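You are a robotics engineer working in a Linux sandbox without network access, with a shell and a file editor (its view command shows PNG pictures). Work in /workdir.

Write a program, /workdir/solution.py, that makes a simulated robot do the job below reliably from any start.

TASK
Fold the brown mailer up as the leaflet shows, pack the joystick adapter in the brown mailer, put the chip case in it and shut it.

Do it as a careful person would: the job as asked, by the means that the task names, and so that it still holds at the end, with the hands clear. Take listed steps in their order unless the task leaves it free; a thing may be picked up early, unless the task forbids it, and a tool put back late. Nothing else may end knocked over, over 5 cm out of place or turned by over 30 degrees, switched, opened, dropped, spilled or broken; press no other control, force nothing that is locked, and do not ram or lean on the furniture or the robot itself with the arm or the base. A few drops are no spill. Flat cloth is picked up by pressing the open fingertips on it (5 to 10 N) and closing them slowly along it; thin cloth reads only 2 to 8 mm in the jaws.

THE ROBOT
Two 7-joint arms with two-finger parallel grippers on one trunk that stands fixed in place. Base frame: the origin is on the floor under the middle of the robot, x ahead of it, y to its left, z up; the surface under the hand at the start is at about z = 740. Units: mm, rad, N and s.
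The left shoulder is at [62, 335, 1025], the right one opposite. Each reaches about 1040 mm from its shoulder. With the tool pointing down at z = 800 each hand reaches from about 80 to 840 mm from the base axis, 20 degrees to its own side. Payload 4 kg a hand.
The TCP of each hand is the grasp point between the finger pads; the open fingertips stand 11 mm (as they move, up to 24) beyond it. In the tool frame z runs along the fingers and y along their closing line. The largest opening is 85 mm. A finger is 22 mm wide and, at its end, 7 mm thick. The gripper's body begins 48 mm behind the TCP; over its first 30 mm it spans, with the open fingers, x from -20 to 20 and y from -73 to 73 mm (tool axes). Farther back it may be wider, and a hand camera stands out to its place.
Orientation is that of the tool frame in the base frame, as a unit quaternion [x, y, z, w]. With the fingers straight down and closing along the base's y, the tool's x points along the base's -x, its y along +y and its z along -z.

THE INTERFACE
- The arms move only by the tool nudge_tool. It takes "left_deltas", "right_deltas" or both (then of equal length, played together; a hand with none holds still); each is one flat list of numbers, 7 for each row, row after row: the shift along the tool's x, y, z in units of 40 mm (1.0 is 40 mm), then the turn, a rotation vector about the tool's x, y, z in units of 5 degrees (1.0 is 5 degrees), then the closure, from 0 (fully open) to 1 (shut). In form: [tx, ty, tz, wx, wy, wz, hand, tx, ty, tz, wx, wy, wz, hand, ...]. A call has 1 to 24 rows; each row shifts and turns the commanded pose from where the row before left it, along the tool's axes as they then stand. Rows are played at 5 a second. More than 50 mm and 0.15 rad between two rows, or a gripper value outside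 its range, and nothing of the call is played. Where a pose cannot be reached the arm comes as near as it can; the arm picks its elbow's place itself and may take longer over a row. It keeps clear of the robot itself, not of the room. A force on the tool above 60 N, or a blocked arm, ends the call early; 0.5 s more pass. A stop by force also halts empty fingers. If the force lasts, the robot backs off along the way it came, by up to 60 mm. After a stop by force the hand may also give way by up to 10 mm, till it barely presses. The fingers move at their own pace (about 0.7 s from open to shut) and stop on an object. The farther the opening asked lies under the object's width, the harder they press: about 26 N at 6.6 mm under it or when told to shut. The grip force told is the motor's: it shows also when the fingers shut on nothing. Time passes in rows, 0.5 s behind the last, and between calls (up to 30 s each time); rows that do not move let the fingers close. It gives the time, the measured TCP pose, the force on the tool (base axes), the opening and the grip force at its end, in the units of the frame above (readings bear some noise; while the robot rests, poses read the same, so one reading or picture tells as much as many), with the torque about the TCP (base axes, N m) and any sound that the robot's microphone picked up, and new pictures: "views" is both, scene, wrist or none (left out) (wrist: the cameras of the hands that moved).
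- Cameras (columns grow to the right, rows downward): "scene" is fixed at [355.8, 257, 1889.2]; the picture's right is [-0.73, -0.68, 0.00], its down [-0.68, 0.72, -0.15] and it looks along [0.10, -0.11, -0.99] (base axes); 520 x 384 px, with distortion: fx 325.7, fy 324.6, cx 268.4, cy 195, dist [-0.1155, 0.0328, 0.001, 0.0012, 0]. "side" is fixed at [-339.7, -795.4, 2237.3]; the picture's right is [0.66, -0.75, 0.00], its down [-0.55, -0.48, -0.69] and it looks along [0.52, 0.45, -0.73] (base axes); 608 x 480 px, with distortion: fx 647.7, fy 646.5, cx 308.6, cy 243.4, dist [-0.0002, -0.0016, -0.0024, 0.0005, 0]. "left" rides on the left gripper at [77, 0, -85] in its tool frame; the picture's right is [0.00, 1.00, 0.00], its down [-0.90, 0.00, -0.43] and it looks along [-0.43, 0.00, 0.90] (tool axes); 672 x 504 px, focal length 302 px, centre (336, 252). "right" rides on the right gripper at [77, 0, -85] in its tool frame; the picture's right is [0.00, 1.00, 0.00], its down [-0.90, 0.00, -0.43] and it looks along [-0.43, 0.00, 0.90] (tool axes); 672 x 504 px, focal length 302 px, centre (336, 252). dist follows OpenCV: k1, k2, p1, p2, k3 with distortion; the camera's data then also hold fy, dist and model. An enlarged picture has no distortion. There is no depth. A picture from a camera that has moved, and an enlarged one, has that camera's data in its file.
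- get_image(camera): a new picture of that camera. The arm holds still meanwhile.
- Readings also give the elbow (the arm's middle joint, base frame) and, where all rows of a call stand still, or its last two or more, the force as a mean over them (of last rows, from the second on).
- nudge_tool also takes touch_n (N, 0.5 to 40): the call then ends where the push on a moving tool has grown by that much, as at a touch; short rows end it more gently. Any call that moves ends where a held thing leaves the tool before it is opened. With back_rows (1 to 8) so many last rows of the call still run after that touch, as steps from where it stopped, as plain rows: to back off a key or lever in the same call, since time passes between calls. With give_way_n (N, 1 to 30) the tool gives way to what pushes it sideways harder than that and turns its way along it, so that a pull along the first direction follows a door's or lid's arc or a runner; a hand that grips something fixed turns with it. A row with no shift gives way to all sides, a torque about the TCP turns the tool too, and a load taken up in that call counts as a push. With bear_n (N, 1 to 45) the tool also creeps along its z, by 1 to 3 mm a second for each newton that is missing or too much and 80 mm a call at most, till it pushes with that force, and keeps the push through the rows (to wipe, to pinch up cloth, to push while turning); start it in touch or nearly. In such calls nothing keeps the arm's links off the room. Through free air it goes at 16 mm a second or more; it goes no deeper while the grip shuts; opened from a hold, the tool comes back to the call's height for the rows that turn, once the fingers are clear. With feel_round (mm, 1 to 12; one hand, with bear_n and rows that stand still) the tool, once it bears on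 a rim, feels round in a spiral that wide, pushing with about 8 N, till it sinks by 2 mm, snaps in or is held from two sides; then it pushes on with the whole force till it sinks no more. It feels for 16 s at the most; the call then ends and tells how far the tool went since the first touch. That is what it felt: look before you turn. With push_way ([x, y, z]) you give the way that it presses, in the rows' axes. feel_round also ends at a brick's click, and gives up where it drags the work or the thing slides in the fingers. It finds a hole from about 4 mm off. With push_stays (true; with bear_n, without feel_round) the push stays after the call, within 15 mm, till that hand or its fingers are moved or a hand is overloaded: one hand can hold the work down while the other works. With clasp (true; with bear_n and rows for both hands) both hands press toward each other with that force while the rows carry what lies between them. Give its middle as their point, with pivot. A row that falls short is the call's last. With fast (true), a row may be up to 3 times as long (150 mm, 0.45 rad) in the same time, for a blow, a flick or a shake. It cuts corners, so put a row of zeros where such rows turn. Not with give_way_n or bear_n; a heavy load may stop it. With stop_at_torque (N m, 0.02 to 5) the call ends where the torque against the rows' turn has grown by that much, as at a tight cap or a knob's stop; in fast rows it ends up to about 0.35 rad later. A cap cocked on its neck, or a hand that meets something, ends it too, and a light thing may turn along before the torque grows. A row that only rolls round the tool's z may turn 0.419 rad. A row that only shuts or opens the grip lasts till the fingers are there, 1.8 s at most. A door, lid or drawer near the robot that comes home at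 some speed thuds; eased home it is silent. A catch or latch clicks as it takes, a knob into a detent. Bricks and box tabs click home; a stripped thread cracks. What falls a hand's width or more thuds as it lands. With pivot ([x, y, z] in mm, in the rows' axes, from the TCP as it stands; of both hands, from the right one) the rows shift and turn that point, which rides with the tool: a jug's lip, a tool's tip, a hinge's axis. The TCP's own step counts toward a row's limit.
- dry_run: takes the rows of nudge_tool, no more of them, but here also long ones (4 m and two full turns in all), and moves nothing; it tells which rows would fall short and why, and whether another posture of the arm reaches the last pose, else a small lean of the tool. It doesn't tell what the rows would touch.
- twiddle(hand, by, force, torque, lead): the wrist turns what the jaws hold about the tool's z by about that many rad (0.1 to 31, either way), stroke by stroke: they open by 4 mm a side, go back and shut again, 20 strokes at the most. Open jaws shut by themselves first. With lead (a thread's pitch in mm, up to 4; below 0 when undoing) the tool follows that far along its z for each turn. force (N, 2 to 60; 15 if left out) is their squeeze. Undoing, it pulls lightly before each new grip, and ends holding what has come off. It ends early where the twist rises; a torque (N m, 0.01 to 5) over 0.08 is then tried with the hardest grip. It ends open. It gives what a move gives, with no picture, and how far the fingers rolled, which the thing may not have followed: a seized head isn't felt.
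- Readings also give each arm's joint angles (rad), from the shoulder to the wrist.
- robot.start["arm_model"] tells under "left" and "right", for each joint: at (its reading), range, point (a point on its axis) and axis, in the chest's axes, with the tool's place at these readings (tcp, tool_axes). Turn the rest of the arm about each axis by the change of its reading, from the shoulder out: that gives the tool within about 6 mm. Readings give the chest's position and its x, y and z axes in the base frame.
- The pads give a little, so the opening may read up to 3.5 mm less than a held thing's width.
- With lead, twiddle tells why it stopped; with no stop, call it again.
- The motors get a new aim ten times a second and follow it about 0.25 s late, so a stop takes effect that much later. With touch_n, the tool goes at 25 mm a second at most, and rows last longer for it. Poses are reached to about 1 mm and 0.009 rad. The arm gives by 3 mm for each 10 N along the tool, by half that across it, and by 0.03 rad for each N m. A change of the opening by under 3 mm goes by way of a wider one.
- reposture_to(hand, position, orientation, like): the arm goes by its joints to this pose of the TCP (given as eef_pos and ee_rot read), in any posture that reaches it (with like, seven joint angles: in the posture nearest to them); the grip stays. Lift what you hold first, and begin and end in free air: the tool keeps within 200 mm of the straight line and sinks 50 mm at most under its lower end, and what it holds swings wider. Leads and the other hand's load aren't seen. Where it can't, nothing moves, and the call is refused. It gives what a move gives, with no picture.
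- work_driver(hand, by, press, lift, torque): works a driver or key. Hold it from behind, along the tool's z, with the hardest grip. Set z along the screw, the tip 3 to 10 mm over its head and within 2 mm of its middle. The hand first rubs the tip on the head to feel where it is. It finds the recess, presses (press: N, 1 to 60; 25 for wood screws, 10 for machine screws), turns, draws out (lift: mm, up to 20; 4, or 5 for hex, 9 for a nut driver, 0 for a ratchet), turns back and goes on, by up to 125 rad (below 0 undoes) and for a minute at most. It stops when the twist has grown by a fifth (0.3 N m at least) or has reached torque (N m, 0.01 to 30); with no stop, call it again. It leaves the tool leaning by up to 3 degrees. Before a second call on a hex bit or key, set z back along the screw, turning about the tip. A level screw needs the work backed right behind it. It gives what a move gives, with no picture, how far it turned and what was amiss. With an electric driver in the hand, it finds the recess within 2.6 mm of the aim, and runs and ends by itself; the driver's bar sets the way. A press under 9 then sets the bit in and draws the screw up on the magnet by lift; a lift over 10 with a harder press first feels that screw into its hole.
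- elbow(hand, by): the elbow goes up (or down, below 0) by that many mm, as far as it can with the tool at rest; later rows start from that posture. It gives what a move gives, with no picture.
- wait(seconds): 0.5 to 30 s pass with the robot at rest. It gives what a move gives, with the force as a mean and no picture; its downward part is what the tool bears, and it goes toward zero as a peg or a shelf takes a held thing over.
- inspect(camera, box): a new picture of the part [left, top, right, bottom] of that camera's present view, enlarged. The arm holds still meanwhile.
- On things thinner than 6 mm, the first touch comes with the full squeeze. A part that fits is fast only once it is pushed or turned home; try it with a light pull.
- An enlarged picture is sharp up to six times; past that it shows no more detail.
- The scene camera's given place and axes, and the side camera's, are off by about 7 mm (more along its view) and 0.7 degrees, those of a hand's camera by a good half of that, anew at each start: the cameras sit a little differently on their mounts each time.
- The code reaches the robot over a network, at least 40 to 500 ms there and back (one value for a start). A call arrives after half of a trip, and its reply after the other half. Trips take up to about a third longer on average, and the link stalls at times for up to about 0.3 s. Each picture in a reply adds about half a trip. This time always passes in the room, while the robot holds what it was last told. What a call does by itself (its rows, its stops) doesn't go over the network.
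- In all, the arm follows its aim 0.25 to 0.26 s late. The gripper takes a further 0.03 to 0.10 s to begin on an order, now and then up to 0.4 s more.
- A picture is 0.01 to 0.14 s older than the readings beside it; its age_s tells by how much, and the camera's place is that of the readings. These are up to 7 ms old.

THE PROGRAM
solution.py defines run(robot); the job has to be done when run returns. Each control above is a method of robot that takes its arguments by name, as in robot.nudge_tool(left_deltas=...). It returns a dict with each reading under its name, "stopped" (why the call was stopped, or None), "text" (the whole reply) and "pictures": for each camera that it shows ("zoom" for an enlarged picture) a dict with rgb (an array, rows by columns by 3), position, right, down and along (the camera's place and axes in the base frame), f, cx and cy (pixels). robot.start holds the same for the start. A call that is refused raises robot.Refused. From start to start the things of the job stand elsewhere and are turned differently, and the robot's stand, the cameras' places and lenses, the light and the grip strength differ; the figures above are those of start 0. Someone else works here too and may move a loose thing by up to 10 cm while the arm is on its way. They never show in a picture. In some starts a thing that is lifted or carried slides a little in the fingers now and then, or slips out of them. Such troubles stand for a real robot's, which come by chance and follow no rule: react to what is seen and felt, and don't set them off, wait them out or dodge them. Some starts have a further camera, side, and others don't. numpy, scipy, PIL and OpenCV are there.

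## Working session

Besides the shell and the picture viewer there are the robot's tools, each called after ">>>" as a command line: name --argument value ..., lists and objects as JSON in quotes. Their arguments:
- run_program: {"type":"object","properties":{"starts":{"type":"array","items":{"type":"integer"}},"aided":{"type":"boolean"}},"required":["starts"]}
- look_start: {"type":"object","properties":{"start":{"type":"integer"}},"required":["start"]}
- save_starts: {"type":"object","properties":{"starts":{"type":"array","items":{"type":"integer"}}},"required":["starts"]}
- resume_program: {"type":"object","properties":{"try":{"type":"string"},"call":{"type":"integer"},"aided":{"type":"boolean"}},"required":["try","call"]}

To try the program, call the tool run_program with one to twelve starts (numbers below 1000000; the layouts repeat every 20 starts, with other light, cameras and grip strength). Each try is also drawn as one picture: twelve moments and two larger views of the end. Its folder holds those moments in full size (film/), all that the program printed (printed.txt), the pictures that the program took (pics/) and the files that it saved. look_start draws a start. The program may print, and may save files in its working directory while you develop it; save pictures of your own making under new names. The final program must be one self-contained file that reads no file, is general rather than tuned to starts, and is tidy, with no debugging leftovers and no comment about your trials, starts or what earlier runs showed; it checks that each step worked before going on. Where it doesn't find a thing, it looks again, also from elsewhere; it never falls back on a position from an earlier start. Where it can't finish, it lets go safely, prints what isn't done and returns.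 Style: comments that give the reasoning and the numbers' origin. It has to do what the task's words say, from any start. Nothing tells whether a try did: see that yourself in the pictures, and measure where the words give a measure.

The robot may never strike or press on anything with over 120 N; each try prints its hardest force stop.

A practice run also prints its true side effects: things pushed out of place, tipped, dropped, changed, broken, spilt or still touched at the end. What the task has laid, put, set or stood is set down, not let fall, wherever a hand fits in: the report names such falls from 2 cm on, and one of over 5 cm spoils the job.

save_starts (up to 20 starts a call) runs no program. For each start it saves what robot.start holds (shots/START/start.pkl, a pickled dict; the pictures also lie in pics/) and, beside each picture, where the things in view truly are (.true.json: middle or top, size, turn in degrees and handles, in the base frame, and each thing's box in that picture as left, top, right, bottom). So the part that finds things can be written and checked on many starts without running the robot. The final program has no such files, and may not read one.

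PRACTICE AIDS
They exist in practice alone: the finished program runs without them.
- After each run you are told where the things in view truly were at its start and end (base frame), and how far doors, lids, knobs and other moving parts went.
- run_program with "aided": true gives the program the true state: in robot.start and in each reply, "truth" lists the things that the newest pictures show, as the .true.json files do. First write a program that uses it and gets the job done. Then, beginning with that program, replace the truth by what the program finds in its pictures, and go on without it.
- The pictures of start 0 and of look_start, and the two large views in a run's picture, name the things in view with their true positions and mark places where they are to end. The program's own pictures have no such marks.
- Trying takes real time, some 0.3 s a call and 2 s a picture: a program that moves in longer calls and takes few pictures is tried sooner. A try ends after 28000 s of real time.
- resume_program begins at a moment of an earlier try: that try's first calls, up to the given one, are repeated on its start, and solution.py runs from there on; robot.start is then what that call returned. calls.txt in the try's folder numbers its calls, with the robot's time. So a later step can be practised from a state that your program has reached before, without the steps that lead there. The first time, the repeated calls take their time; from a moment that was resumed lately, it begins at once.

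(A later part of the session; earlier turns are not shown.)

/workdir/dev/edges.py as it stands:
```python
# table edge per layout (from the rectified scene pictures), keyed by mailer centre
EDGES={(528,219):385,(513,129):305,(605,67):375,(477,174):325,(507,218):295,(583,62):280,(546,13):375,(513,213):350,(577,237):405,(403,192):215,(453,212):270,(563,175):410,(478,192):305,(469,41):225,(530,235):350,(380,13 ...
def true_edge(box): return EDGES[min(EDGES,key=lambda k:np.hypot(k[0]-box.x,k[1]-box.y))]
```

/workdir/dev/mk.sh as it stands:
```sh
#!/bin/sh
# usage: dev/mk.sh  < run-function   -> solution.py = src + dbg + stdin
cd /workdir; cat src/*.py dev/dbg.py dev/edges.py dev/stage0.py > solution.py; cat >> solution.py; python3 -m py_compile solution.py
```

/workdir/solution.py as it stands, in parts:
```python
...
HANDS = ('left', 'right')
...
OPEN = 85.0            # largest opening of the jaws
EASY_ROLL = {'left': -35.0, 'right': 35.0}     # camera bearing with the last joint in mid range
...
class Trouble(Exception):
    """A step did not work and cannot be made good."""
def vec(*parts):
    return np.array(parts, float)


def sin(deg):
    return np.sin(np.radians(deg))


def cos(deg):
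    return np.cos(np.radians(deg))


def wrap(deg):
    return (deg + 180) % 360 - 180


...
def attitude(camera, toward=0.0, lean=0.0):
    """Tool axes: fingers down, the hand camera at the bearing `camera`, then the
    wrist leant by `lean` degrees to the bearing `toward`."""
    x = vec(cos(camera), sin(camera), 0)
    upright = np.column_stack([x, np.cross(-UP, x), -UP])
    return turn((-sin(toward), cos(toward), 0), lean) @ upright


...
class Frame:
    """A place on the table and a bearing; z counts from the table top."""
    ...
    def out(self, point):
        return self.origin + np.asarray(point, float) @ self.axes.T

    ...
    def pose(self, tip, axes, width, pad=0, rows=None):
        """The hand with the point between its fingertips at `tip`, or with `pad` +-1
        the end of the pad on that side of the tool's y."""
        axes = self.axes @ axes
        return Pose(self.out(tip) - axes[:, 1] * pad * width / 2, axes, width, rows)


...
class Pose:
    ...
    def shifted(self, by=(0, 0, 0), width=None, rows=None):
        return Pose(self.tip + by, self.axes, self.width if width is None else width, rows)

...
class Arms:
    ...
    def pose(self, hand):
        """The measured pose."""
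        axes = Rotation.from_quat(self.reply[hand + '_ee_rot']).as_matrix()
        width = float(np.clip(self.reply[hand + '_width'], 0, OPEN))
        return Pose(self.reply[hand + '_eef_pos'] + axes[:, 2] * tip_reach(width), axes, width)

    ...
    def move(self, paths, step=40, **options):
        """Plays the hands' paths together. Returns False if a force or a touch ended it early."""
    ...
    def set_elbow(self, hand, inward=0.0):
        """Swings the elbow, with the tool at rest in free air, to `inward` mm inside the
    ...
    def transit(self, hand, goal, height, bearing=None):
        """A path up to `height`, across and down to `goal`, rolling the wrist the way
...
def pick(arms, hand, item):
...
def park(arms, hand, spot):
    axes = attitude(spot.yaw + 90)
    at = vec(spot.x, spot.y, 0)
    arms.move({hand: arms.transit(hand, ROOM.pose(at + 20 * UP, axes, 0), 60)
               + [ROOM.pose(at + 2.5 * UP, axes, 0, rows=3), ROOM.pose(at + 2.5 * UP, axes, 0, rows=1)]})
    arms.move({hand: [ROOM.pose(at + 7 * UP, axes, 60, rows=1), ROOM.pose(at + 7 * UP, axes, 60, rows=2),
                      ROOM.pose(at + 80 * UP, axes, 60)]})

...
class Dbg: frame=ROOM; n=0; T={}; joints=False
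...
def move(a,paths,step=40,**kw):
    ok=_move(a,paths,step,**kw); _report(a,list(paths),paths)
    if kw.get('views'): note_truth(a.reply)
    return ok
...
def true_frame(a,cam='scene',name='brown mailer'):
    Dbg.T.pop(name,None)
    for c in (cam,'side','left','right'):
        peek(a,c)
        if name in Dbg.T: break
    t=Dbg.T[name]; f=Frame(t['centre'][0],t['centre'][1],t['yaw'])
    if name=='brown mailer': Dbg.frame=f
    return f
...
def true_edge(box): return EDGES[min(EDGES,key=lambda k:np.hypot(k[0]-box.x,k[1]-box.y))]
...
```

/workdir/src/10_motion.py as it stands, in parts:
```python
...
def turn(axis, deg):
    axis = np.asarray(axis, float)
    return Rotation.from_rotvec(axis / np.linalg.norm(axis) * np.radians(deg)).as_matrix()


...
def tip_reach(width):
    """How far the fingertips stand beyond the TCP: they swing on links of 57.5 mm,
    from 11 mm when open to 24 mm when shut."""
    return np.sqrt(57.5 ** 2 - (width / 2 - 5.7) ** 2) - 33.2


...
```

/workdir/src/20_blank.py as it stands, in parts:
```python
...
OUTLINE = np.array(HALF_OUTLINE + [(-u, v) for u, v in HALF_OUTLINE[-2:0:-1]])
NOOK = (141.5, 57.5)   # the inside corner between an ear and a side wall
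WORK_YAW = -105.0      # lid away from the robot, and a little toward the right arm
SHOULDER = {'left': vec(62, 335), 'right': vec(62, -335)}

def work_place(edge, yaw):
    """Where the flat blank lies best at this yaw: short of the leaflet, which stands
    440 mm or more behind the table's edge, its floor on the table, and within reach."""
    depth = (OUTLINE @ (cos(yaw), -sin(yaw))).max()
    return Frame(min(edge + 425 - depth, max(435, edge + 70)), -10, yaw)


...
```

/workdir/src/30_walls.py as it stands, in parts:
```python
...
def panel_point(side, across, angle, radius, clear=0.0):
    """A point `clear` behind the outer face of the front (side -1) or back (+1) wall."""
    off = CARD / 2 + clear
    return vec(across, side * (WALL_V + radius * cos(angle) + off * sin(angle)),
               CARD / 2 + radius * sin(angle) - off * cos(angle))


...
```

>>> run_program --starts '[13,2,5,16]' --aided true

```text
start 13: the program ran to its end; ended at 52 s after 18 calls; force stops 0; side effects: none; picture: runs/026_start13/film.png
truly, at the start (base frame, mm): brown mailer middle [469.0, 41.0, 741.0], turned 33.0 degrees; joystick adapter middle [519.0, 412.0, 748.0], turned 4.0 degrees; brown mailer inside top [466.0, 45.0, 743.0], turned 33.0 degrees; chip case middle [474.0, -206.0, 748.0], turned -108.0 degrees; brown mailer left front ear middle [419.0, -93.0, 741.0], turned to -0.0 degrees (shut 90.0, open 0.0); brown mailer front wall middle [516.0, -31.0, 741.0], turned to 0.0 degrees (shut 90.0, open 0.0); brown mailer right lid wing middle [461.0, 243.0, 741.0], turned to 0.0 degrees (shut 90.0, open 0.0); brown mailer right back ear middle [518.0, 176.0, 741.0], turned to 0.0 degrees (shut 90.0, open 0.0); brown mailer lid middle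 [374.0, 186.0, 741.0], turned to -0.0 degrees (shut 90.0, open 0.0); brown mailer left outer wall middle [365.0, -27.0, 741.0], turned to -0.0 degrees (shut 90.0, open 0.0); brown mailer tuck flap middle [329.0, 254.0, 741.0], turned to -0.0 degrees (shut 90.0, open 0.0); brown mailer right front ear middle [612.0, 33.0, 741.0], turned to -0.0 degrees (shut 90.0, open 0.0); brown mailer left wall top middle [337.0, -45.0, 741.0], turned to 0.0 degrees (shut 90.0, open 0.0); brown mailer back wall middle [421.0, 114.0, 741.0], turned to -0.0 degrees (shut 90.0, open 0.0); brown mailer left inner wall middle [309.0, -63.0, 741.0], turned to 0.0 degrees (shut 90.0, open 0.0); brown mailer right wall top middle [601.0, 128.0, 741.0], turned to 0.0 degrees (shut 90.0, open 0.0)
truly, at the end (base frame, mm): brown mailer middle [362.0, -11.0, 742.0], turned -105.0 degrees; joystick adapter middle [519.0, 412.0, 748.0], turned 4.0 degrees; brown mailer inside top [366.0, -12.0, 743.0], turned -105.0 degrees; chip case middle [340.0, -345.0, 748.0], turned -90.0 degrees; brown mailer left back ear middle [475.0, 78.0, 742.0], turned to 0.0 degrees (shut 90.0, open 0.0); brown mailer right front ear middle [249.0, -99.0, 742.0], turned to 1.1 degrees (shut 90.0, open 0.0); brown mailer left outer wall middle [394.0, 109.0, 741.0], turned to -0.0 degrees (shut 90.0, open 0.0); brown mailer right outer wall middle [330.0, -130.0, 742.0], turned to 0.0 degrees (shut 90.0, open 0.0); brown mailer left wall top middle [403.0, 142.0, 742.0], turned to 0.2 degrees (shut 90.0, open 0.0); brown mailer right wall top middle [321.0, -163.0, 742.0], turned to 0.1 degrees (shut 90.0, open 0.0); brown mailer left lid wing middle [556.0, 45.0, 742.0], turned to 0.1 degrees (shut 90.0, open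 0.0); brown mailer front wall middle [278.0, 12.0, 742.0], turned to -0.0 degrees (shut 90.0, open 0.0); brown mailer back wall middle [446.0, -33.0, 741.0], turned to 0.0 degrees (shut 90.0, open 0.0); brown mailer left inner wall middle [412.0, 174.0, 742.0], turned to 0.0 degrees (shut 90.0, open 0.0); brown mailer right inner wall middle [312.0, -195.0, 742.0], turned to 0.0 degrees (shut 90.0, open 0.0); brown mailer lid middle [529.0, -56.0, 741.0], turned to -0.0 degrees (shut 90.0, open 0.0)
truly, parts that move: brown mailer left front ear turns from 90 (shut) to 0 (open) degrees: -0 at the start, -0 to 0.1 on the way, 0.1 at the end; brown mailer front wall turns from 90 (shut) to 0 (open) degrees: 0 at the start, 0 to 0 on the way, -0 at the end; brown mailer right lid wing turns from 90 (shut) to 0 (open) degrees: 0 at the start, 0 to 0 on the way, 0 at the end; brown mailer right back ear turns from 90 (shut) to 0 (open) degrees: 0 at the start, 0 to 0.7 on the way, 0.7 at the end; brown mailer lid turns from 90 (shut) to 0 (open) degrees: -0 at the start, -0 to -0 on the way, -0 at the end; brown mailer left outer wall turns from 90 (shut) to 0 (open) degrees: -0 at the start, -0 to -0 on the way, -0 at the end; brown mailer tuck flap turns from 90 (shut) to 0 (open) degrees: -0 at the start, -0 to -0 on the way, -0 at the end; brown mailer right front ear turns from 90 (shut) to 0 (open) degrees: -0 at the start, -0 to 1.1 on the way, 1.1 at the end
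#2 7s r [ 474.2 -206.4   59.8] d[ 0.2 -0.4 -0.2] e0 F[0.3 0.  0.5] w70.7 ey-242   
#3 10s r [ 473.6 -206.1   60.9] d[-0.4 -0.1  0.9] e0 F[ 0.1  0.7 -0.4] w38.1 ey-242   
#4 12s r [ 340.2 -345.1    3.7] d[ 0.2 -0.1  1.2] e0 F[0.1 0.2 0.1] w38.1 J4=2.40 ey-344   
#5 14s r [ 340.  -345.1   80.8] d[ 0.  -0.1  0.8] e0 F[0.5 0.6 0.2] w60.1 J4=2.33 ey-334   
#7 22s l [518.  165.   63.1] d[0.5 0.1 0.2] e0 F[-0.2 -0.1  0.5] w85.0 ey252   
#7 22s r [421.4 -82.8  61.7] d[ 0.8  0.1 -1.2] e0 F[ 0.  -0.5  0. ] w85.0 ey-258   
#11 34s l [103.9  72.9  62.7] d[-0.2 -0.6 -0.2] e0 F[-0.2 -0.1 -0.3] w85.0 ey156   
#11 34s r [-104.8  -73.9   62.8] d[-0.7 -0.4 -0.1] e0 F[ 0.5 -0.5 -0.5] w85.0 ey-98   
    T  M[0.6 0.2 2. ] y0.2 t0
#13 40s l [-108.2   78.1   62.4] d[-0.1  0.6 -0.5] e0 F[ 0.8 -0.   0.3] w85.0 ey118   
#13 40s r [108.7 -78.2  62.8] d[ 0.6 -0.7 -0.1] e0 F[ 0.4  0.6 -0.6] w85.0 ey-125   
#17 52s l [-104.1   73.6   62.9] d[ 0.   0.1 -0. ] e0 F[-0.6 -0.5  0.4] w85.0 ey246   
#17 52s r [103.8 -73.5  63.4] d[-0.4  0.   0.5] e0 F[-0.4  0.1 -1. ] w85.0 J4=2.34 ey-152   
    T  M[1.  0.2 2. ] y0.0 t0 rfe=1
#18 pic
    T  M[1.  0.2 2. ] y0.0 t0 rfe=1

start 2: the program ran to its end; ended at 55 s after 17 calls; force stops 0; side effects: none; picture: runs/026_start2/film.png
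truly, at the start (base frame, mm): brown mailer middle [605.0, 67.0, 741.0], turned 25.0 degrees; joystick adapter middle [501.0, 410.0, 748.0], turned 134.0 degrees; brown mailer inside top [604.0, 71.0, 743.0], turned 25.0 degrees; chip case middle [638.0, -116.0, 748.0], turned -79.0 degrees; brown mailer tuck flap middle [499.0, 298.0, 741.0], turned to -0.0 degrees (shut 90.0, open 0.0); brown mailer lid middle [533.0, 224.0, 741.0], turned to -0.0 degrees (shut 90.0, open 0.0); brown mailer right lid wing middle [628.0, 268.0, 741.0], turned to 0.0 degrees (shut 90.0, open 0.0); brown mailer left inner wall middle [432.0, -13.0, 741.0], turned to 0.0 degrees (shut 90.0, open 0.0); brown mailer left wall top middle [462.0, 1.0, 741.0], turned to 0.0 degrees (shut 90.0, open 0.0); brown mailer left front ear middle [537.0, -59.0, 741.0], turned to -0.0 degrees (shut 90.0, open 0.0); brown mailer left outer wall middle [493.0, 15.0, 741.0], turned to -0.0 degrees (shut 90.0, open 0.0); brown mailer left lid wing middle [438.0, 181.0, 741.0], turned to 0.0 degrees (shut 90.0, open 0.0); brown mailer left back ear middle [465.0, 97.0, 741.0], turned to 0.0 degrees (shut 90.0, open 0.0); brown mailer back wall middle [569.0, 146.0, 741.0], turned to -0.0 degrees (shut 90.0, open 0.0); brown mailer right back ear middle [674.0, 193.0, 741.0], turned to 0.0 degrees (shut 90.0, open 0.0); brown mailer front wall middle [642.0, -12.0, 741.0], turned to 0.0 degrees (shut 90.0, open 0.0)
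truly, at the end (base frame, mm): brown mailer middle [421.0, -20.0, 742.0], turned -65.0 degrees; joystick adapter middle [501.0, 410.0, 748.0], turned 134.0 degrees; brown mailer inside top [425.0, -18.0, 743.0], turned -65.0 degrees; chip case middle [539.0, -243.0, 748.0], turned -78.0 degrees; brown mailer front wall middle [342.0, -56.0, 742.0], turned to -0.9 degrees (shut 90.0, open 0.0); brown mailer lid middle [578.0, 52.0, 742.0], turned to 0.2 degrees (shut 90.0, open 0.0); brown mailer back wall middle [500.0, 17.0, 742.0], turned to -0.1 degrees (shut 90.0, open 0.0); brown mailer left lid wing middle [534.0, 147.0, 742.0], turned to 0.3 degrees (shut 90.0, open 0.0); brown mailer right front ear middle [391.0, -160.0, 742.0], turned to 1.0 degrees (shut 90.0, open 0.0); brown mailer left back ear middle [451.0, 120.0, 742.0], turned to 0.4 degrees (shut 90.0, open 0.0); brown mailer tuck flap middle [652.0, 87.0, 742.0], turned to 0.2 degrees (shut 90.0, open 0.0); brown mailer right outer wall middle [473.0, -133.0, 742.0], turned to -0.3 degrees (shut 90.0, open 0.0); brown mailer right lid wing middle [622.0, -42.0, 742.0], turned to 0.2 degrees (shut 90.0, open 0.0); brown mailer left front ear middle [295.0, 48.0, 741.0], turned to -1.2 degrees (shut 90.0, open 0.0); brown mailer right wall top middle [487.0, -163.0, 742.0], turned to -0.0 degrees (shut 90.0, open 0.0); brown mailer right back ear middle [547.0, -88.0, 742.0], turned to 0.1 degrees (shut 90.0, open 0.0)
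truly, parts that move: brown mailer tuck flap turns from 90 (shut) to 0 (open) degrees: -0 at the start, -0 to 0.2 on the way, 0.2 at the end; brown mailer lid turns from 90 (shut) to 0 (open) degrees: -0 at the start, -0 to 0.2 on the way, 0.2 at the end; brown mailer right lid wing turns from 90 (shut) to 0 (open) degrees: 0 at the start, 0 to 0.2 on the way, 0.2 at the end; brown mailer left inner wall turns from 90 (shut) to 0 (open) degrees: 0 at the start, 0 to 0 on the way, 0 at the end; brown mailer left wall top turns from 90 (shut) to 0 (open) degrees: 0 at the start, 0 to 0.1 on the way, 0.1 at the end; brown mailer left front ear turns from 90 (shut) to 0 (open) degrees: -0 at the start, -1.5 to -0 on the way, -1.2 at the end; brown mailer left outer wall turns from 90 (shut) to 0 (open) degrees: -0 at the start, -2.5 to -0 on the way, -1.5 at the end; brown mailer left lid wing turns from 90 (shut) to 0 (open) degrees: 0 at the start, 0 to 0.3 on the way, 0.3 at the end
#1 5s r [ 639.1 -115.2   62.2] d[1.1 0.8 2.2] e0 F[ 0.7 -0.2 -0.2] w70.1 ey-162   
#2 8s r [ 639.1 -115.8   59.1] d[ 1.1  0.2 -0.9] e0 F[-0.2 -0.1  0.6] w0.0 ey-165   
#3 12s r [ 445.4 -345.5    3.7] d[ 0.4 -0.5  1.2] e0 F[0.2 0.7 0.6] w0.0 ey-285   
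#4 14s r [ 446.3 -343.7   79.7] d[ 1.3  1.3 -0.3] e0 F[ 0.2  0.3 -0.2] w60.1 ey-281   
#6 22s l [670.2 183.7  62.9] d[ 0.   0.8 -0. ] e0 F[ 0.5 -0.8  0.6] w85.0 ey333   
#6 22s r [539.7 -50.   62. ] d[-0.1 -1.1 -1. ] e0 F[-0.5  0.4  0.1] w84.8 ey-197   
#10 36s l [103.8  71.5  62.2] d[-0.3 -2.  -0.7] e0 F[-0.3 -0.7 -1.1] w85.0 ey139   
#10 36s r [-105.6  -73.9   65.7] d[-1.5 -0.4  2.7] e0 F[ 0.3 -0.2  0.1] w84.8 ey-97   
    T  M[ -3.1 -36.1   2. ] y14.1 t0 lfe=-2 low=-2
#12 43s l [-108.2   80.3   61.4] d[-0.1  2.8 -1.5] e0 F[ 0.4 -0.2  0.9] w85.0 ey92   
#12 43s r [108.  -77.7  63.4] d[-0.1 -0.2  0.4] e0 F[-0.2  0.5 -0.6] w84.8 ey-129   
#16 55s l [-106.3   73.6   64.4] d[-2.2  0.1  1.5] e0 F[ 0.5 -0.4  0.9] w85.0 ey245   
#16 55s r [105.2 -73.   62.3] d[ 1.1  0.5 -0.6] e0 F[-0.7 -0.3 -0.6] w84.7 ey-139   
    T  M[ 15.9 -20.6   2. ] y40.0 t0 lfe=-1 rfe=1
#17 pic
    T  M[ 15.9 -20.6   2. ] y40.0 t0 lfe=-1 rfe=1

start 5: the program ran to its end; ended at 51 s after 16 calls; force stops 0; side effects: none; picture: runs/026_start5/film.png
truly, at the start (base frame, mm): brown mailer middle [583.0, 62.0, 741.0], turned 132.0 degrees; joystick adapter middle [564.0, 288.0, 748.0], turned 157.0 degrees; brown mailer inside top [580.0, 59.0, 743.0], turned 132.0 degrees; chip case middle [329.0, -197.0, 748.0], turned 6.0 degrees; brown mailer left lid wing middle [523.0, -131.0, 741.0], turned to 0.0 degrees (shut 90.0, open 0.0); brown mailer right inner wall middle [456.0, 205.0, 741.0], turned to 0.0 degrees (shut 90.0, open 0.0); brown mailer left back ear middle [596.0, -81.0, 741.0], turned to 0.0 degrees (shut 90.0, open 0.0); brown mailer right wall top middle [478.0, 180.0, 741.0], turned to 0.0 degrees (shut 90.0, open 0.0); brown mailer lid middle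 [454.0, -53.0, 741.0], turned to -0.0 degrees (shut 90.0, open 0.0); brown mailer tuck flap middle [393.0, -107.0, 741.0], turned to -0.0 degrees (shut 90.0, open 0.0); brown mailer right outer wall middle [501.0, 155.0, 741.0], turned to -0.0 degrees (shut 90.0, open 0.0); brown mailer right front ear middle [571.0, 205.0, 741.0], turned to -0.0 degrees (shut 90.0, open 0.0); brown mailer back wall middle [518.0, 4.0, 741.0], turned to -0.0 degrees (shut 90.0, open 0.0); brown mailer right back ear middle [443.0, 91.0, 741.0], turned to 0.0 degrees (shut 90.0, open 0.0); brown mailer left outer wall middle [666.0, -31.0, 741.0], turned to -0.0 degrees (shut 90.0, open 0.0); brown mailer left wall top middle [688.0, -56.0, 741.0], turned to 0.0 degrees (shut 90.0, open 0.0)
truly, at the end (base frame, mm): brown mailer middle [417.0, -10.0, 741.0], turned -105.0 degrees; joystick adapter middle [564.0, 288.0, 748.0], turned 157.0 degrees; brown mailer inside top [421.0, -11.0, 743.0], turned -105.0 degrees; chip case middle [403.0, -333.0, 748.0], turned -63.0 degrees; brown mailer left front ear middle [363.0, 122.0, 742.0], turned to 0.1 degrees (shut 90.0, open 0.0); brown mailer right back ear middle [471.0, -143.0, 742.0], turned to 0.0 degrees (shut 90.0, open 0.0); brown mailer left outer wall middle [448.0, 110.0, 742.0], turned to 0.1 degrees (shut 90.0, open 0.0); brown mailer right outer wall middle [386.0, -131.0, 742.0], turned to 0.0 degrees (shut 90.0, open 0.0); brown mailer left wall top middle [456.0, 142.0, 742.0], turned to 0.1 degrees (shut 90.0, open 0.0); brown mailer right wall top middle [377.0, -163.0, 742.0], turned to 0.3 degrees (shut 90.0, open 0.0); brown mailer right lid wing middle [558.0, -155.0, 742.0], turned to 0.1 degrees (shut 90.0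, open 0.0); brown mailer back wall middle [501.0, -32.0, 741.0], turned to -0.0 degrees (shut 90.0, open 0.0); brown mailer front wall middle [333.0, 11.0, 742.0], turned to 0.0 degrees (shut 90.0, open 0.0); brown mailer left inner wall middle [465.0, 175.0, 742.0], turned to 0.0 degrees (shut 90.0, open 0.0); brown mailer right inner wall middle [369.0, -196.0, 742.0], turned to 0.0 degrees (shut 90.0, open 0.0); brown mailer lid middle [584.0, -54.0, 742.0], turned to 0.0 degrees (shut 90.0, open 0.0)
truly, parts that move: brown mailer left lid wing turns from 90 (shut) to 0 (open) degrees: 0 at the start, 0 to 0.1 on the way, 0.1 at the end; brown mailer right inner wall turns from 90 (shut) to 0 (open) degrees: 0 at the start, 0 to 0 on the way, 0 at the end; brown mailer left back ear turns from 90 (shut) to 0 (open) degrees: 0 at the start, 0 to 0.1 on the way, 0.1 at the end; brown mailer right wall top turns from 90 (shut) to 0 (open) degrees: 0 at the start, 0 to 0.3 on the way, 0.3 at the end; brown mailer lid turns from 90 (shut) to 0 (open) degrees: -0 at the start, -0 to 0.1 on the way, 0 at the end; brown mailer tuck flap turns from 90 (shut) to 0 (open) degrees: -0 at the start, -0 to -0 on the way, -0 at the end; brown mailer right outer wall turns from 90 (shut) to 0 (open) degrees: -0 at the start, -0 to 0.1 on the way, 0 at the end; brown mailer right front ear turns from 90 (shut) to 0 (open) degrees: -0 at the start, -0 to 1.1 on the way, 1.1 at the end
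#1 4s r [ 329.3 -196.6   59.4] d[ 0.3  0.4 -0.6] e0 F[0.2 0.4 0.1] w70.0 ey-307   
#2 7s r [ 329.  -196.3   60.1] d[-0.   0.7  0.1] e0 F[ 1.   0.5 -0.6] w0.0 ey-313   
#3 11s r [ 350.7 -344.4    3.9] d[0.7 0.6 1.4] e0 F[ 0.8 -0.6  1. ] w0.0 J4=2.36 ey-346   
#4 14s r [ 350.2 -343.    81.5] d[0.2 2.  1.5] e0 F[ 0.   1.  -0.2] w59.9 ey-335   
#5 17s l [568.2 194.7  62.5] d[-0.1  0.5 -0.4] e0 F[-0.3 -0.1  0.1] w85.0 ey310   
#5 17s r [597.8 -68.7  64.7] d[0.  1.4 1.8] e0 F[0.  0.3 1. ] w85.0 ey-229   
#9 31s l [102.5 -72.6  63.1] d[-1.6  0.9  0.2] e0 F[0.2 1.9 0.4] w85.0 ey70   
#9 31s r [-103.1   72.9   63.1] d[ 1.  -0.6  0.2] e0 F[ 0.8 -0.4 -1.3] w85.0 ey-180   
    T  M[0.4 0.9 2. ] y0.1 t0 rfe=1
#11 39s l [-107.6  -79.    64.6] d[ 0.5 -1.5  1.7] e0 F[ 0.2  0.5 -0.2] w85.0 ey94   
#11 39s r [108.1  78.7  63.5] d[0.  1.2 0.6] e0 F[0.2 0.  0.7] w85.0 ey-136   
#15 50s l [-102.7  -73.6   61.9] d[ 1.4 -0.1 -1. ] e0 F[ 0.6 -0.  -0.1] w85.0 ey166   
#15 50s r [101.6  74.3  63.7] d[-2.5  0.8  0.8] e0 F[-0.4 -0.2 -0.4] w85.0 ey-249   
    T  M[ 0.  -0.1  1. ] y0.0 t0
#16 pic
    T  M[ 0.  -0.1  1. ] y0.0 t0

start 16: the program ran to its end; ended at 30 s after 10 calls; force stops 0; side effects: none; picture: runs/026_start16/film.png
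truly, at the start (base frame, mm): brown mailer middle [478.0, 65.0, 741.0], turned -79.0 degrees; joystick adapter middle [417.0, 369.0, 748.0], turned 88.0 degrees; brown mailer inside top [482.0, 66.0, 743.0], turned -79.0 degrees; chip case middle [435.0, -211.0, 748.0], turned 39.0 degrees; brown mailer right wall top middle [508.0, -90.0, 741.0], turned to 0.0 degrees (shut 90.0, open 0.0); brown mailer right inner wall middle [514.0, -123.0, 741.0], turned to 0.0 degrees (shut 90.0, open 0.0); brown mailer right outer wall middle [501.0, -57.0, 741.0], turned to -0.0 degrees (shut 90.0, open 0.0); brown mailer right back ear middle [584.0, -32.0, 741.0], turned to 0.0 degrees (shut 90.0, open 0.0); brown mailer left inner wall middle [442.0, 253.0, 741.0], turned to 0.0 degrees (shut 90.0, open 0.0); brown mailer right front ear middle [415.0, -64.0, 741.0], turned to -0.0 degrees (shut 90.0, open 0.0); brown mailer left back ear middle [540.0, 194.0, 741.0], turned to 0.0 degrees (shut 90.0, open 0.0); brown mailer left wall top middle [448.0, 220.0, 741.0], turned to 0.0 degrees (shut 90.0, open 0.0); brown mailer left lid wing middle [628.0, 200.0, 741.0], turned to 0.0 degrees (shut 90.0, open 0.0); brown mailer left outer wall middle [455.0, 187.0, 741.0], turned to -0.0 degrees (shut 90.0, open 0.0); brown mailer right lid wing middle [668.0, -5.0, 741.0], turned to 0.0 degrees (shut 90.0, open 0.0); brown mailer back wall middle [564.0, 81.0, 741.0], turned to -0.0 degrees (shut 90.0, open 0.0)
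truly, at the end (base frame, mm): brown mailer middle [420.0, -7.0, 742.0], turned -100.0 degrees; joystick adapter middle [417.0, 369.0, 748.0], turned 88.0 degrees; brown mailer inside top [424.0, -8.0, 743.0], turned -100.0 degrees; chip case middle [384.0, -346.0, 748.0], turned 90.0 degrees; brown mailer right back ear middle [484.0, -135.0, 742.0], turned to 0.6 degrees (shut 90.0, open 0.0); brown mailer left front ear middle [356.0, 121.0, 742.0], turned to 0.1 degrees (shut 90.0, open 0.0); brown mailer left outer wall middle [442.0, 115.0, 742.0], turned to -0.0 degrees (shut 90.0, open 0.0); brown mailer left wall top middle [448.0, 149.0, 742.0], turned to 0.3 degrees (shut 90.0, open 0.0); brown mailer right outer wall middle [398.0, -129.0, 742.0], turned to 0.0 degrees (shut 90.0, open 0.0); brown mailer right wall top middle [392.0, -162.0, 742.0], turned to 0.1 degrees (shut 90.0, open 0.0); brown mailer right lid wing middle [572.0, -140.0, 742.0], turned to 0.0 degrees (shut 90.0, open 0.0); brown mailer left inner wall middle [454.0, 181.0, 742.0], turned to 0.0 degrees (shut 90.0, open 0.0); brown mailer back wall middle [506.0, -22.0, 742.0], turned to -0.0 degrees (shut 90.0, open 0.0); brown mailer right inner wall middle [387.0, -195.0, 742.0], turned to 0.0 degrees (shut 90.0, open 0.0); brown mailer front wall middle [335.0, 8.0, 742.0], turned to 0.0 degrees (shut 90.0, open 0.0); brown mailer left back ear middle [525.0, 91.0, 742.0], turned to 0.0 degrees (shut 90.0, open 0.0)
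truly, parts that move: brown mailer right wall top turns from 90 (shut) to 0 (open) degrees: 0 at the start, 0 to 0.1 on the way, 0.1 at the end; brown mailer right inner wall turns from 90 (shut) to 0 (open) degrees: 0 at the start, 0 to 0 on the way, 0 at the end; brown mailer right outer wall turns from 90 (shut) to 0 (open) degrees: -0 at the start, -0 to -0 on the way, 0 at the end; brown mailer right back ear turns from 90 (shut) to 0 (open) degrees: 0 at the start, 0 to 0.6 on the way, 0.6 at the end; brown mailer left inner wall turns from 90 (shut) to 0 (open) degrees: 0 at the start, 0 to 0 on the way, 0 at the end; brown mailer right front ear turns from 90 (shut) to 0 (open) degrees: -0 at the start, -0 to -0 on the way, -0 at the end; brown mailer left back ear turns from 90 (shut) to 0 (open) degrees: 0 at the start, 0 to 0 on the way, 0 at the end; brown mailer left wall top turns from 90 (shut) to 0 (open) degrees: 0 at the start, 0 to 0.3 on the way, 0.3 at the end
#2 8s r [ 435.3 -210.7   60.8] d[0.3 0.3 0.8] e0 F[0.  0.3 0.5] w70.4 ey-212   
#3 11s r [ 435.  -211.2   61.3] d[ 0.  -0.2  1.3] e0 F[-0.3  0.8 -0.1] w38.1 ey-214   
#4 14s r [ 384.8 -345.8    4.6] d[-0.2 -0.8  2.1] e0 F[-0.4  0.6 -0.5] w38.1 ey-331   
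#5 16s r [ 385.2 -344.3   81.5] d[0.2 0.7 1.5] e0 F[ 0.1 -0.5  0.4] w60.8 ey-325   
#6 21s l [380.8 156.4  63.6] d[-0.5  0.   0.6] e0 F[ 0.2 -0.3 -0.4] w84.8 ey233   
#6 21s r [574.1 -26.2  62.4] d[-0.6  0.1 -0.5] e0 F[ 0.6  0.3 -0.3] w85.0 ey-174   
#9 29s l [-103.9  -73.    64. ] d[0.2 0.5 1.1] e0 F[-0.3 -0.5 -0.3] w85.0 ey222   
#9 29s r [104.6  72.8  63. ] d[ 0.5 -0.7  0.1] e0 F[-0.5  0.4  0.2] w85.0 ey-182   
    T  M[  1.  -15.3   2. ] y5.0 t0
#10 pic
    T  M[  1.  -15.3   2. ] y5.0 t0
```

```bash
cd /workdir; python3 - <<'E'
s=open('src/20_blank.py').read()
s=s[:s.index("def work_place(")]
s+='''def work_place(edge):
    """Where the blank is folded: its floor on the table, the tuck flap within reach
    and short of the leaflet."""
    return Frame(min(farthest(edge, WORK_YAW), max(435, edge + 70)), -10, WORK_YAW)


def farthest(edge, yaw):
    """The leaflet stands 440 mm or more behind the table's edge."""
    return edge + 425 - (OUTLINE @ (cos(yaw), -sin(yaw))).max()


def peg(box, nook, roll, clear=0.3, height=-2.0):
    """The outer finger of the open jaws standing in one of the four nooks, its pad on the
    ear's edge and its side on the side wall's. A lean of 4 degrees keeps the other
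    finger off the card. It is aimed under the table top, or it might pass over the card."""
    axes = attitude(90 * roll, 90 - 90 * nook[0], 4)
    return box.pose((*(nook * (NOOK + vec(0, 11) + clear)), height), axes, OPEN, np.sign(axes[0, 1]) * nook[0])


def pegs_fit(box, nook, edge):
    """Whether the left hand can stand on the table in this nook and the right one opposite."""
    left, right = (box.out((*(side * nook * (121, 69)), 0))[:2] for side in (1, -1))
    spans = [np.linalg.norm(spot - SHOULDER[hand]) for hand, spot in zip(HANDS, (left, right))]
    nearest = box.x - abs((box.axes @ (*(nook * (145, 69)), 0))[0])
    return (left[1] - right[1] > 25 and nearest > max(edge + 15, 235)
            and 270 < min(spans) and max(spans) < 700)


def slide_route(box, nook, edge):
    """Places of the blank for as long as this hold lasts: straight to the middle of the
    table, then round, the way that does not swing the lid over the robot."""
    goal, yaw = work_place(edge), wrap(box.yaw + 90) - 90
    route = [Frame(box.x, box.y, yaw)]
    for angle in np.linspace(yaw, goal.yaw, int(abs(yaw - goal.yaw) / 5) + 2):
        places = [Frame(x, goal.y, angle) for x in np.arange(farthest(edge, angle), edge + 65, -5)]
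        places = [place for place in places if pegs_fit(place, nook, edge)]
        if not places or not pegs_fit(box, nook, edge):
            break
        route.append(min(places, key=lambda place: abs(place.x - goal.x)))
    return route


def slide_blank(arms, box, edge):
    """Cages the blank between two fingers in opposite nooks and carries it toward the
    work place. Returns where it should be now."""
    goal = work_place(edge)
    routes = [(slide_route(box, vec(u, v), edge), vec(u, v)) for u in (-1, 1) for v in (-1, 1)]
    route, nook = min(routes, key=lambda r: (len(r[0]) < 2, abs(r[0][-1].yaw - goal.yaw), abs(r[0][-1].x - goal.x)))
    if len(route) < 2:
        raise Trouble('the blank lies out of reach')
    first, last = route[0], route[-1]
    there, along = {}, {}
    for hand, own in zip(HANDS, (nook, -nook)):
        middle = (first.yaw + last.yaw) / 2
        roll = 1 if abs(wrap(middle + 90 - EASY_ROLL[hand])) < 90 else -1
        bearing = EASY_ROLL[hand] + wrap(middle + 90 * roll - EASY_ROLL[hand]) + first.yaw - middle
        there[hand] = arms.transit(hand, peg(first, own, roll, 9, 60), 120, bearing)
        along[hand] = [peg(first, own, roll, 9, 8), peg(first, own, roll, 9).shifted(rows=3),
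                       peg(first, own, roll).shifted(rows=3)]
        for before, place in zip(route, route[1:] + [last]):
            rows = int(np.hypot(place.x - before.x, place.y - before.y) / 20) + 1
            along[hand].append(peg(place, own, roll).shifted(rows=rows))
        along[hand] += [peg(last, own, roll, 5).shifted(rows=2), peg(last, own, roll, 5, 60).shifted(rows=2)]
    arms.move(there)
    for hand in HANDS:
        arms.set_elbow(hand, 40)
    Dbg.frame = last
    arms.move(along, views='wrist')
    return last
'''
open('src/20_blank.py','w').write(s)
E
cat > dev/stage0.py <<'E'
def stage0(a):
    T=Dbg.T
    t=T['brown mailer']; box=Frame(*t['centre'][:2],t['yaw']); edge=true_edge(box)
    for k in range(3):
        chip=true_frame(a,name='chip case')
        pick(a,'right',chip)
        if a.pose('right').width>30: break
    park(a,'right',Frame(max(edge+70,340),-345,-90))
    goal=work_place(edge)
    for k in range(5):
        box=true_frame(a)
        if abs(wrap(box.yaw-goal.yaw))<4 and np.hypot(box.x-goal.x,box.y-goal.y)<20: break
        slide_blank(a,box,edge)
    return box
E
sh dev/mk.sh <<'E'
E
python3 - <<'E'
import json,glob
exec(open('/workdir/solution.py').read())
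for s in range(20):
    T={t['name']:t for f in glob.glob(f'/workdir/shots/{s}/pics/*.true.json') for t in json.load(open(f))['things']}
    t=T['brown mailer']; box=Frame(*t['centre'][:2],t['yaw']); edge=true_edge(box); goal=work_place(edge); o=[]
    for k in range(5):
        if abs(wrap(box.yaw-goal.yaw))<4 and np.hypot(box.x-goal.x,box.y-goal.y)<20: break
        routes = [(slide_route(box, vec(u, v), edge), vec(u, v)) for u in (-1, 1) for v in (-1, 1)]
        route, nook = min(routes, key=lambda r: (len(r[0]) < 2, abs(r[0][-1].yaw - goal.yaw), abs(r[0][-1].x - goal.x)))
        box=route[-1]; o.append((nook.tolist(),len(route),round(box.x),round(box.yaw)))
    print(s,edge,round(goal.x),o)
E
```

```text
0 385 455 [([-1.0, 1.0], 17, 507, -105), ([-1.0, -1.0], 3, 457, -105)]
1 305 435 [([-1.0, -1.0], 7, 437, -105)]
2 375 445 [([1.0, 1.0], 10, 550, -14), ([-1.0, 1.0], 21, 497, -105), ([-1.0, -1.0], 3, 447, -105)]
3 325 435 [([-1.0, -1.0], 12, 437, -105)]
4 295 432 [([-1.0, -1.0], 3, 432, -105)]
5 280 417 [([1.0, -1.0], 16, 457, -159), ([-1.0, -1.0], 13, 417, -105)]
6 375 445 [([-1.0, 1.0], 25, 497, -105), ([-1.0, -1.0], 3, 447, -105)]
7 350 435 [([-1.0, 1.0], 11, 472, -105), ([-1.0, -1.0], 3, 437, -105)]
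8 405 475 [([-1.0, 1.0], 4, 527, -105), ([-1.0, -1.0], 3, 477, -105)]
9 215 352 [([-1.0, -1.0], 19, 352, -105)]
10 270 407 [([-1.0, -1.0], 9, 407, -105)]
11 410 480 [([-1.0, -1.0], 6, 482, -105)]
12 305 435 [([-1.0, -1.0], 7, 437, -105)]
13 225 362 [([1.0, 1.0], 13, 402, -21), ([-1.0, 1.0], 19, 362, -105)]
14 350 435 [([-1.0, -1.0], 4, 437, -105)]
15 240 377 [([-1.0, -1.0], 4, 377, -105)]
16 315 435 [([-1.0, -1.0], 8, 437, -105)]
17 320 435 [([-1.0, 1.0], 18, 442, -105)]
18 325 435 [([-1.0, 1.0], 17, 447, -105)]
19 255 392 [([-1.0, 1.0], 16, 392, -105)]
```

```bash
cd /workdir; cat > dev/geo.py <<'E'
# offline clearance model.  usage: exec after solution-like sources;  all in the mailer frame (use Frame(0,0,0))
import glob,itertools
for _f in sorted(glob.glob('/workdir/src/*.py')): exec(open(_f).read())
np.set_printoptions(precision=1,suppress=True,linewidth=200)
B=Frame(0,0,0)
def _box(x0,x1,y0,y1,z0,z1,d=3.5):
    g=[np.linspace(a,b,max(2,int(abs(b-a)/d)+1)) for a,b in((x0,x1),(y0,y1),(z0,z1))]
    I=np.stack(np.meshgrid(*[np.arange(len(a)) for a in g],indexing='ij'),-1).reshape(-1,3)
    s=np.any((I==0)|(I==[len(a)-1 for a in g]),1); I=I[s]
    return np.stack([g[k][I[:,k]] for k in range(3)],1)
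def _link(p,q,hx,r):
    return np.array([(x,p[0]+(q[0]-p[0])*s+r*cos(a),p[1]+(q[1]-p[1])*s+r*sin(a)) for s in np.linspace(0,1,14) for x in(-hx,0,hx) for a in range(0,360,60)])
_fixed={'palm':_box(-20,20,-38,38,-100,-48,6),'cyl':np.array([(37.5*cos(a),37.5*sin(a),z) for a in range(0,360,12) for z in range(-85,-330,-8)]),
 'bbox':_box(-53,-30,-22,22,-121,-82,6),'cam':_box(64,97,-18,18,-115,-81,6),'white':_box(35,76,-46,46,-168,-135,7)}
def gripper(p):
    w=p.width/2; r=tip_reach(p.width); P=dict(_fixed)
    for s in(1,-1):
        m=vec(1,s,1); n='+' if s>0 else '-'
        P['pad'+n]=_box(-11,11,w,w+7.5,r-38,r,2.5)*m
        P['back'+n]=_box(-7.5,7.5,w+7.5,w+14,r-45,r-5)*m
        P['knuck'+n]=np.vstack([_link((w+7,r-44),(w+26,r-50),13,6.5),_link((w+26,r-50),(57+7*w/42.5,-63-24*w/42.5),13,6.5)])*m
        P['ilink'+n]=_link((w+7,r-44),(12.7,-78),19,6)*m
    return {k:p.tcp+v@p.axes.T-B.origin for k,v in P.items()}
def _rot(o,ax,a):
    T=np.eye(4); T[:3,:3]=turn(ax,a); T[:3,3]=vec(*o,1.5)-T[:3,:3]@vec(*o,1.5); return T
def panels(**A):
    """angles: f,b,lid,t, and per side (prefix r=+u, l=-u): fe,be,o,top,i,w"""
    g=lambda k:A.get(k,0); X=(1,0,0); Y=(0,1,0)
    Tf=_rot((0,-56.5),X,-g('f')); Tb=_rot((0,56.5),X,g('b')); Tl=Tb@_rot((0,117.5),X,g('lid')); Tt=Tl@_rot((0,227),X,g('t'))
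    R=lambda a,b,c,d:[(a,c),(b,c),(b,d),(a,d)]
    P={'floor':(np.eye(4),R(-93,93,-56.5,56.5)),'f':(Tf,R(-90,90,-116.5,-56.5)),'b':(Tb,R(-90,90,56.5,117.5)),'lid':(Tl,R(-82,82,117.5,227)),
       't':(Tt,[(-77,227),(77,227),(77,265),(72,277),(60,282),(-60,282),(-72,277),(-77,265)])}
    for s,n in((1,'r'),(-1,'l')):
        H=lambda u,k:_rot((s*u,0),Y,-s*A.get(n+k,g(k))); m=lambda L,t=1:[(s*u,t*v) for u,v in L]
        ear=[(90,60),(141.5,60),(141.5,100),(113,115),(90,115)]
        To=H(93.3,'o'); Tp=To@H(154.5,'top')
        P[n+'fe']=(Tf@H(90,'fe'),m(ear,-1)); P[n+'be']=(Tb@H(90,'be'),m(ear)); P[n+'o']=(To,m(R(93.3,154.5,-57.5,57.5))); P[n+'top']=(Tp,m(R(154.5,161,-54,54)))
        P[n+'i']=(Tp@H(161,'i'),m([(161,-54),(219,-51),(221,-39),(221,39),(219,51),(161,54)]))
        P[n+'w']=(Tl@H(82,'w'),m([(82,120),(107,135),(124,151),(133.5,167),(133.5,203),(82,220)]))
    return P
def _pdist(Q,T,poly):
    q=(Q-T[:3,3])@T[:3,:3]; a=np.array(poly,float); b=np.roll(a,-1,0); e=b-a; d=q[:,None,:2]-a
    t=np.clip((d*e).sum(2)/(e*e).sum(1),0,1); h=np.linalg.norm(d-t[...,None]*e,axis=2).min(1)
    c=e[:,0]*d[...,1]-e[:,1]*d[...,0]; ins=(c>=0).all(1)|(c<=0).all(1); z=np.abs(q[:,2]-1.5)-1.5
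    return np.where(ins,z,np.hypot(h,np.maximum(z,0)))
def clear(p,P,lim=6,skip=()):
    G=gripper(p); o=[]
    for k,Q in G.items():
        if Q[:,2].min()<lim: o.append((Q[:,2].min(),k+':table'))
        for n,(T,poly) in P.items():
            if n in skip: continue
            d=_pdist(Q,T,poly).min()
            if d<lim: o.append((d,k+':'+n))
    return ' '.join(f'{k}={d:.0f}' for d,k in sorted(o))
def apart(p,q):
    from scipy.spatial import cKDTree
    G,H=gripper(p),gripper(q); names=[k for k,v in H.items() for _ in v]; t=cKDTree(np.vstack(list(H.values())))
    best=min((lambda d,i:(d.min(),k+'/'+names[i[d.argmin()]]))(*t.query(Q)) for k,Q in G.items())
    return f'{best[1]}={best[0]:.0f}'
def draw(scenes,views=((0,0),(90,0),(0,90)),S=1.3,c=(0,0,90),size=(420,360)):
    """scenes: list of (panels,[poses]); views: (azimuth of picture-right, elevation)"""
    rows=[]
    for P,poses in scenes:
        row=[]
        for az,el in views:
            im=np.full((size[1],size[0],3),255,'u1'); r=vec(cos(az),sin(az),0); up=vec(-sin(az)*sin(el),cos(az)*sin(el),cos(el))
            pr=lambda Q:np.stack([size[0]/2+S*(Q-c)@r,size[1]/2-S*(Q-c)@up],-1).round().astype(int)
            for p,col in zip(poses,((200,80,0),(0,140,0))):
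                for Q in gripper(p).values():
                    h=cv2.convexHull(pr(Q)); cv2.polylines(im,[h],True,col,1)
            for T,poly in P.values():
                cv2.polylines(im,[pr(np.array([(u,v,1.5) for u,v in poly])@T[:3,:3].T+T[:3,3])],True,(0,0,220),1)
            cv2.rectangle(im,(0,0),size,(0,0,0)); row.append(im)
        rows.append(np.hstack(row))
    cv2.imwrite('/workdir/tmp/m.png',np.vstack(rows))
E
cat > tmp/t.py <<'E'
exec(open('/workdir/dev/geo.py').read())
hold=B.pose((0,-35,9),attitude(-90,-90,33),0)
for lean in (0,15,25):
  print('lean',lean)
  for a,r in ((65,215),(90,215),(120,215),(120,150),(120,100),(120,60),(125,45),(135,45),(152,45)):
    ax=attitude(90,90,lean); cl=11*abs(cos(a+lean-90))
    p=B.pose(panel_point(1,0,a,r,cl),ax,0)
    print(a,r,clear(p,panels(b=a)),'|',apart(p,hold),'|',clear(hold,panels(b=a),skip=('floor',)))
E
python3 tmp/t.py
```

```text
lean 0
65 215 pad+:t=-1 pad-:t=-1 back+:t=-1 back-:t=-1 | pad+/bbox=206 | pad+:table=3 pad-:table=3
90 215 pad+:t=-0 pad-:t=-0 back+:t=3 back-:t=3 | pad+/bbox=138 | pad+:table=3 pad-:table=3
120 215 pad+:t=-0 pad-:t=-0 back+:t=6 back-:t=6 | pad+/bbox=38 | pad+:table=3 pad-:table=3
120 150 pad+:lid=-0 pad-:lid=-0 back+:lid=6 back-:lid=6 | pad+/bbox=30 | pad+:table=3 pad-:table=3
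120 100 pad+:lid=-0 pad-:lid=-0 back+:lid=6 back-:lid=6 | ilink+/bbox=46 | pad+:table=3 pad-:table=3
120 60 pad+:lid=-0 pad-:lid=-0 pad+:b=4 pad-:b=4 back+:lid=6 back-:lid=6 | bbox/bbox=47 | pad+:table=3 pad-:table=3
125 45 pad+:b=-0 pad-:b=-0 pad+:lid=6 pad-:lid=6 back+:b=6 back-:b=6 | bbox/bbox=42 | pad+:table=3 pad-:table=3
135 45 pad+:b=-0 pad-:b=-0 pad+:lid=6 pad-:lid=6 | bbox/bbox=33 | cyl:lid=-1 bbox:t=-1 cyl:t=-1 bbox:lid=-1 pad+:table=3 pad-:table=3
152 45 pad+:b=-0 pad-:b=-0 pad+:lid=6 pad-:lid=6 | bbox/bbox=17 | palm:t=-1 knuck+:lid=-1 knuck-:lid=-1 cyl:t=-1 ilink+:lid=-1 ilink-:lid=-1 palm:lid=-1 ilink+:t=-1 ilink-:t=-1 knuck+:t=1 knuck-:t=1 pad+:table=3 pad-:table=3
lean 15
65 215 pad+:t=-1 pad-:t=-1 back+:t=1 back-:t=1 | pad+/bbox=207 | pad+:table=3 pad-:table=3
90 215 pad+:t=-0 pad-:t=-0 back+:t=5 back-:t=5 | pad+/bbox=140 | pad+:table=3 pad-:table=3
120 215 pad+:t=-0 pad-:t=-0 | pad+/bbox=39 | pad+:table=3 pad-:table=3
120 150 pad+:lid=-0 pad-:lid=-0 | pad+/bbox=30 | pad+:table=3 pad-:table=3
120 100 pad+:lid=-0 pad-:lid=-0 | ilink+/bbox=55 | pad+:table=3 pad-:table=3
120 60 pad+:lid=-0 pad-:lid=-0 pad+:b=5 pad-:b=5 | pad+/ilink-=65 | pad+:table=3 pad-:table=3
125 45 pad+:b=0 pad-:b=0 pad+:lid=6 pad-:lid=6 | pad+/pad-=61 | pad+:table=3 pad-:table=3
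135 45 pad+:b=-0 pad-:b=-0 pad+:lid=6 pad-:lid=6 | pad+/pad-=52 | cyl:lid=-1 bbox:t=-1 cyl:t=-1 bbox:lid=-1 pad+:table=3 pad-:table=3
152 45 pad+:b=-0 pad-:b=-0 pad+:lid=5 pad-:lid=5 back+:b=6 back-:b=6 | pad+/pad-=37 | palm:t=-1 knuck+:lid=-1 knuck-:lid=-1 cyl:t=-1 ilink+:lid=-1 ilink-:lid=-1 palm:lid=-1 ilink+:t=-1 ilink-:t=-1 knuck+:t=1 knuck-:t=1 pad+:table=3 pad-:table=3
lean 25
65 215 pad+:t=0 pad-:t=0 back+:t=4 back-:t=4 | pad+/bbox=209 | pad+:table=3 pad-:table=3
90 215 pad+:t=-0 pad-:t=-0 back+:t=5 back-:t=5 | pad+/bbox=141 | pad+:table=3 pad-:table=3
120 215 pad+:t=-0 pad-:t=-0 | pad+/bbox=40 | pad+:table=3 pad-:table=3
120 150 pad+:lid=-0 pad-:lid=-0 | pad+/bbox=30 | pad+:table=3 pad-:table=3
120 100 pad+:lid=-0 pad-:lid=-0 | pad+/bbox=59 | pad+:table=3 pad-:table=3
120 60 pad+:lid=-0 pad-:lid=-0 pad+:b=5 pad-:b=5 | pad+/ilink-=64 | pad+:table=3 pad-:table=3
125 45 pad+:b=-0 pad-:b=-0 pad+:lid=6 pad-:lid=6 | pad+/pad-=61 | pad+:table=3 pad-:table=3
135 45 pad+:b=-0 pad-:b=-0 pad+:lid=5 pad-:lid=5 back+:b=6 back-:b=6 | pad+/pad-=52 | cyl:lid=-1 bbox:t=-1 cyl:t=-1 bbox:lid=-1 pad+:table=3 pad-:table=3
152 45 pad+:b=-0 pad-:b=-0 pad+:lid=5 pad-:lid=5 back+:b=5 back-:b=5 | pad+/pad-=36 | palm:t=-1 knuck+:lid=-1 knuck-:lid=-1 cyl:t=-1 ilink+:lid=-1 ilink-:lid=-1 palm:lid=-1 ilink+:t=-1 ilink-:t=-1 knuck+:t=1 knuck-:t=1 pad+:table=3 pad-:table=3
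```

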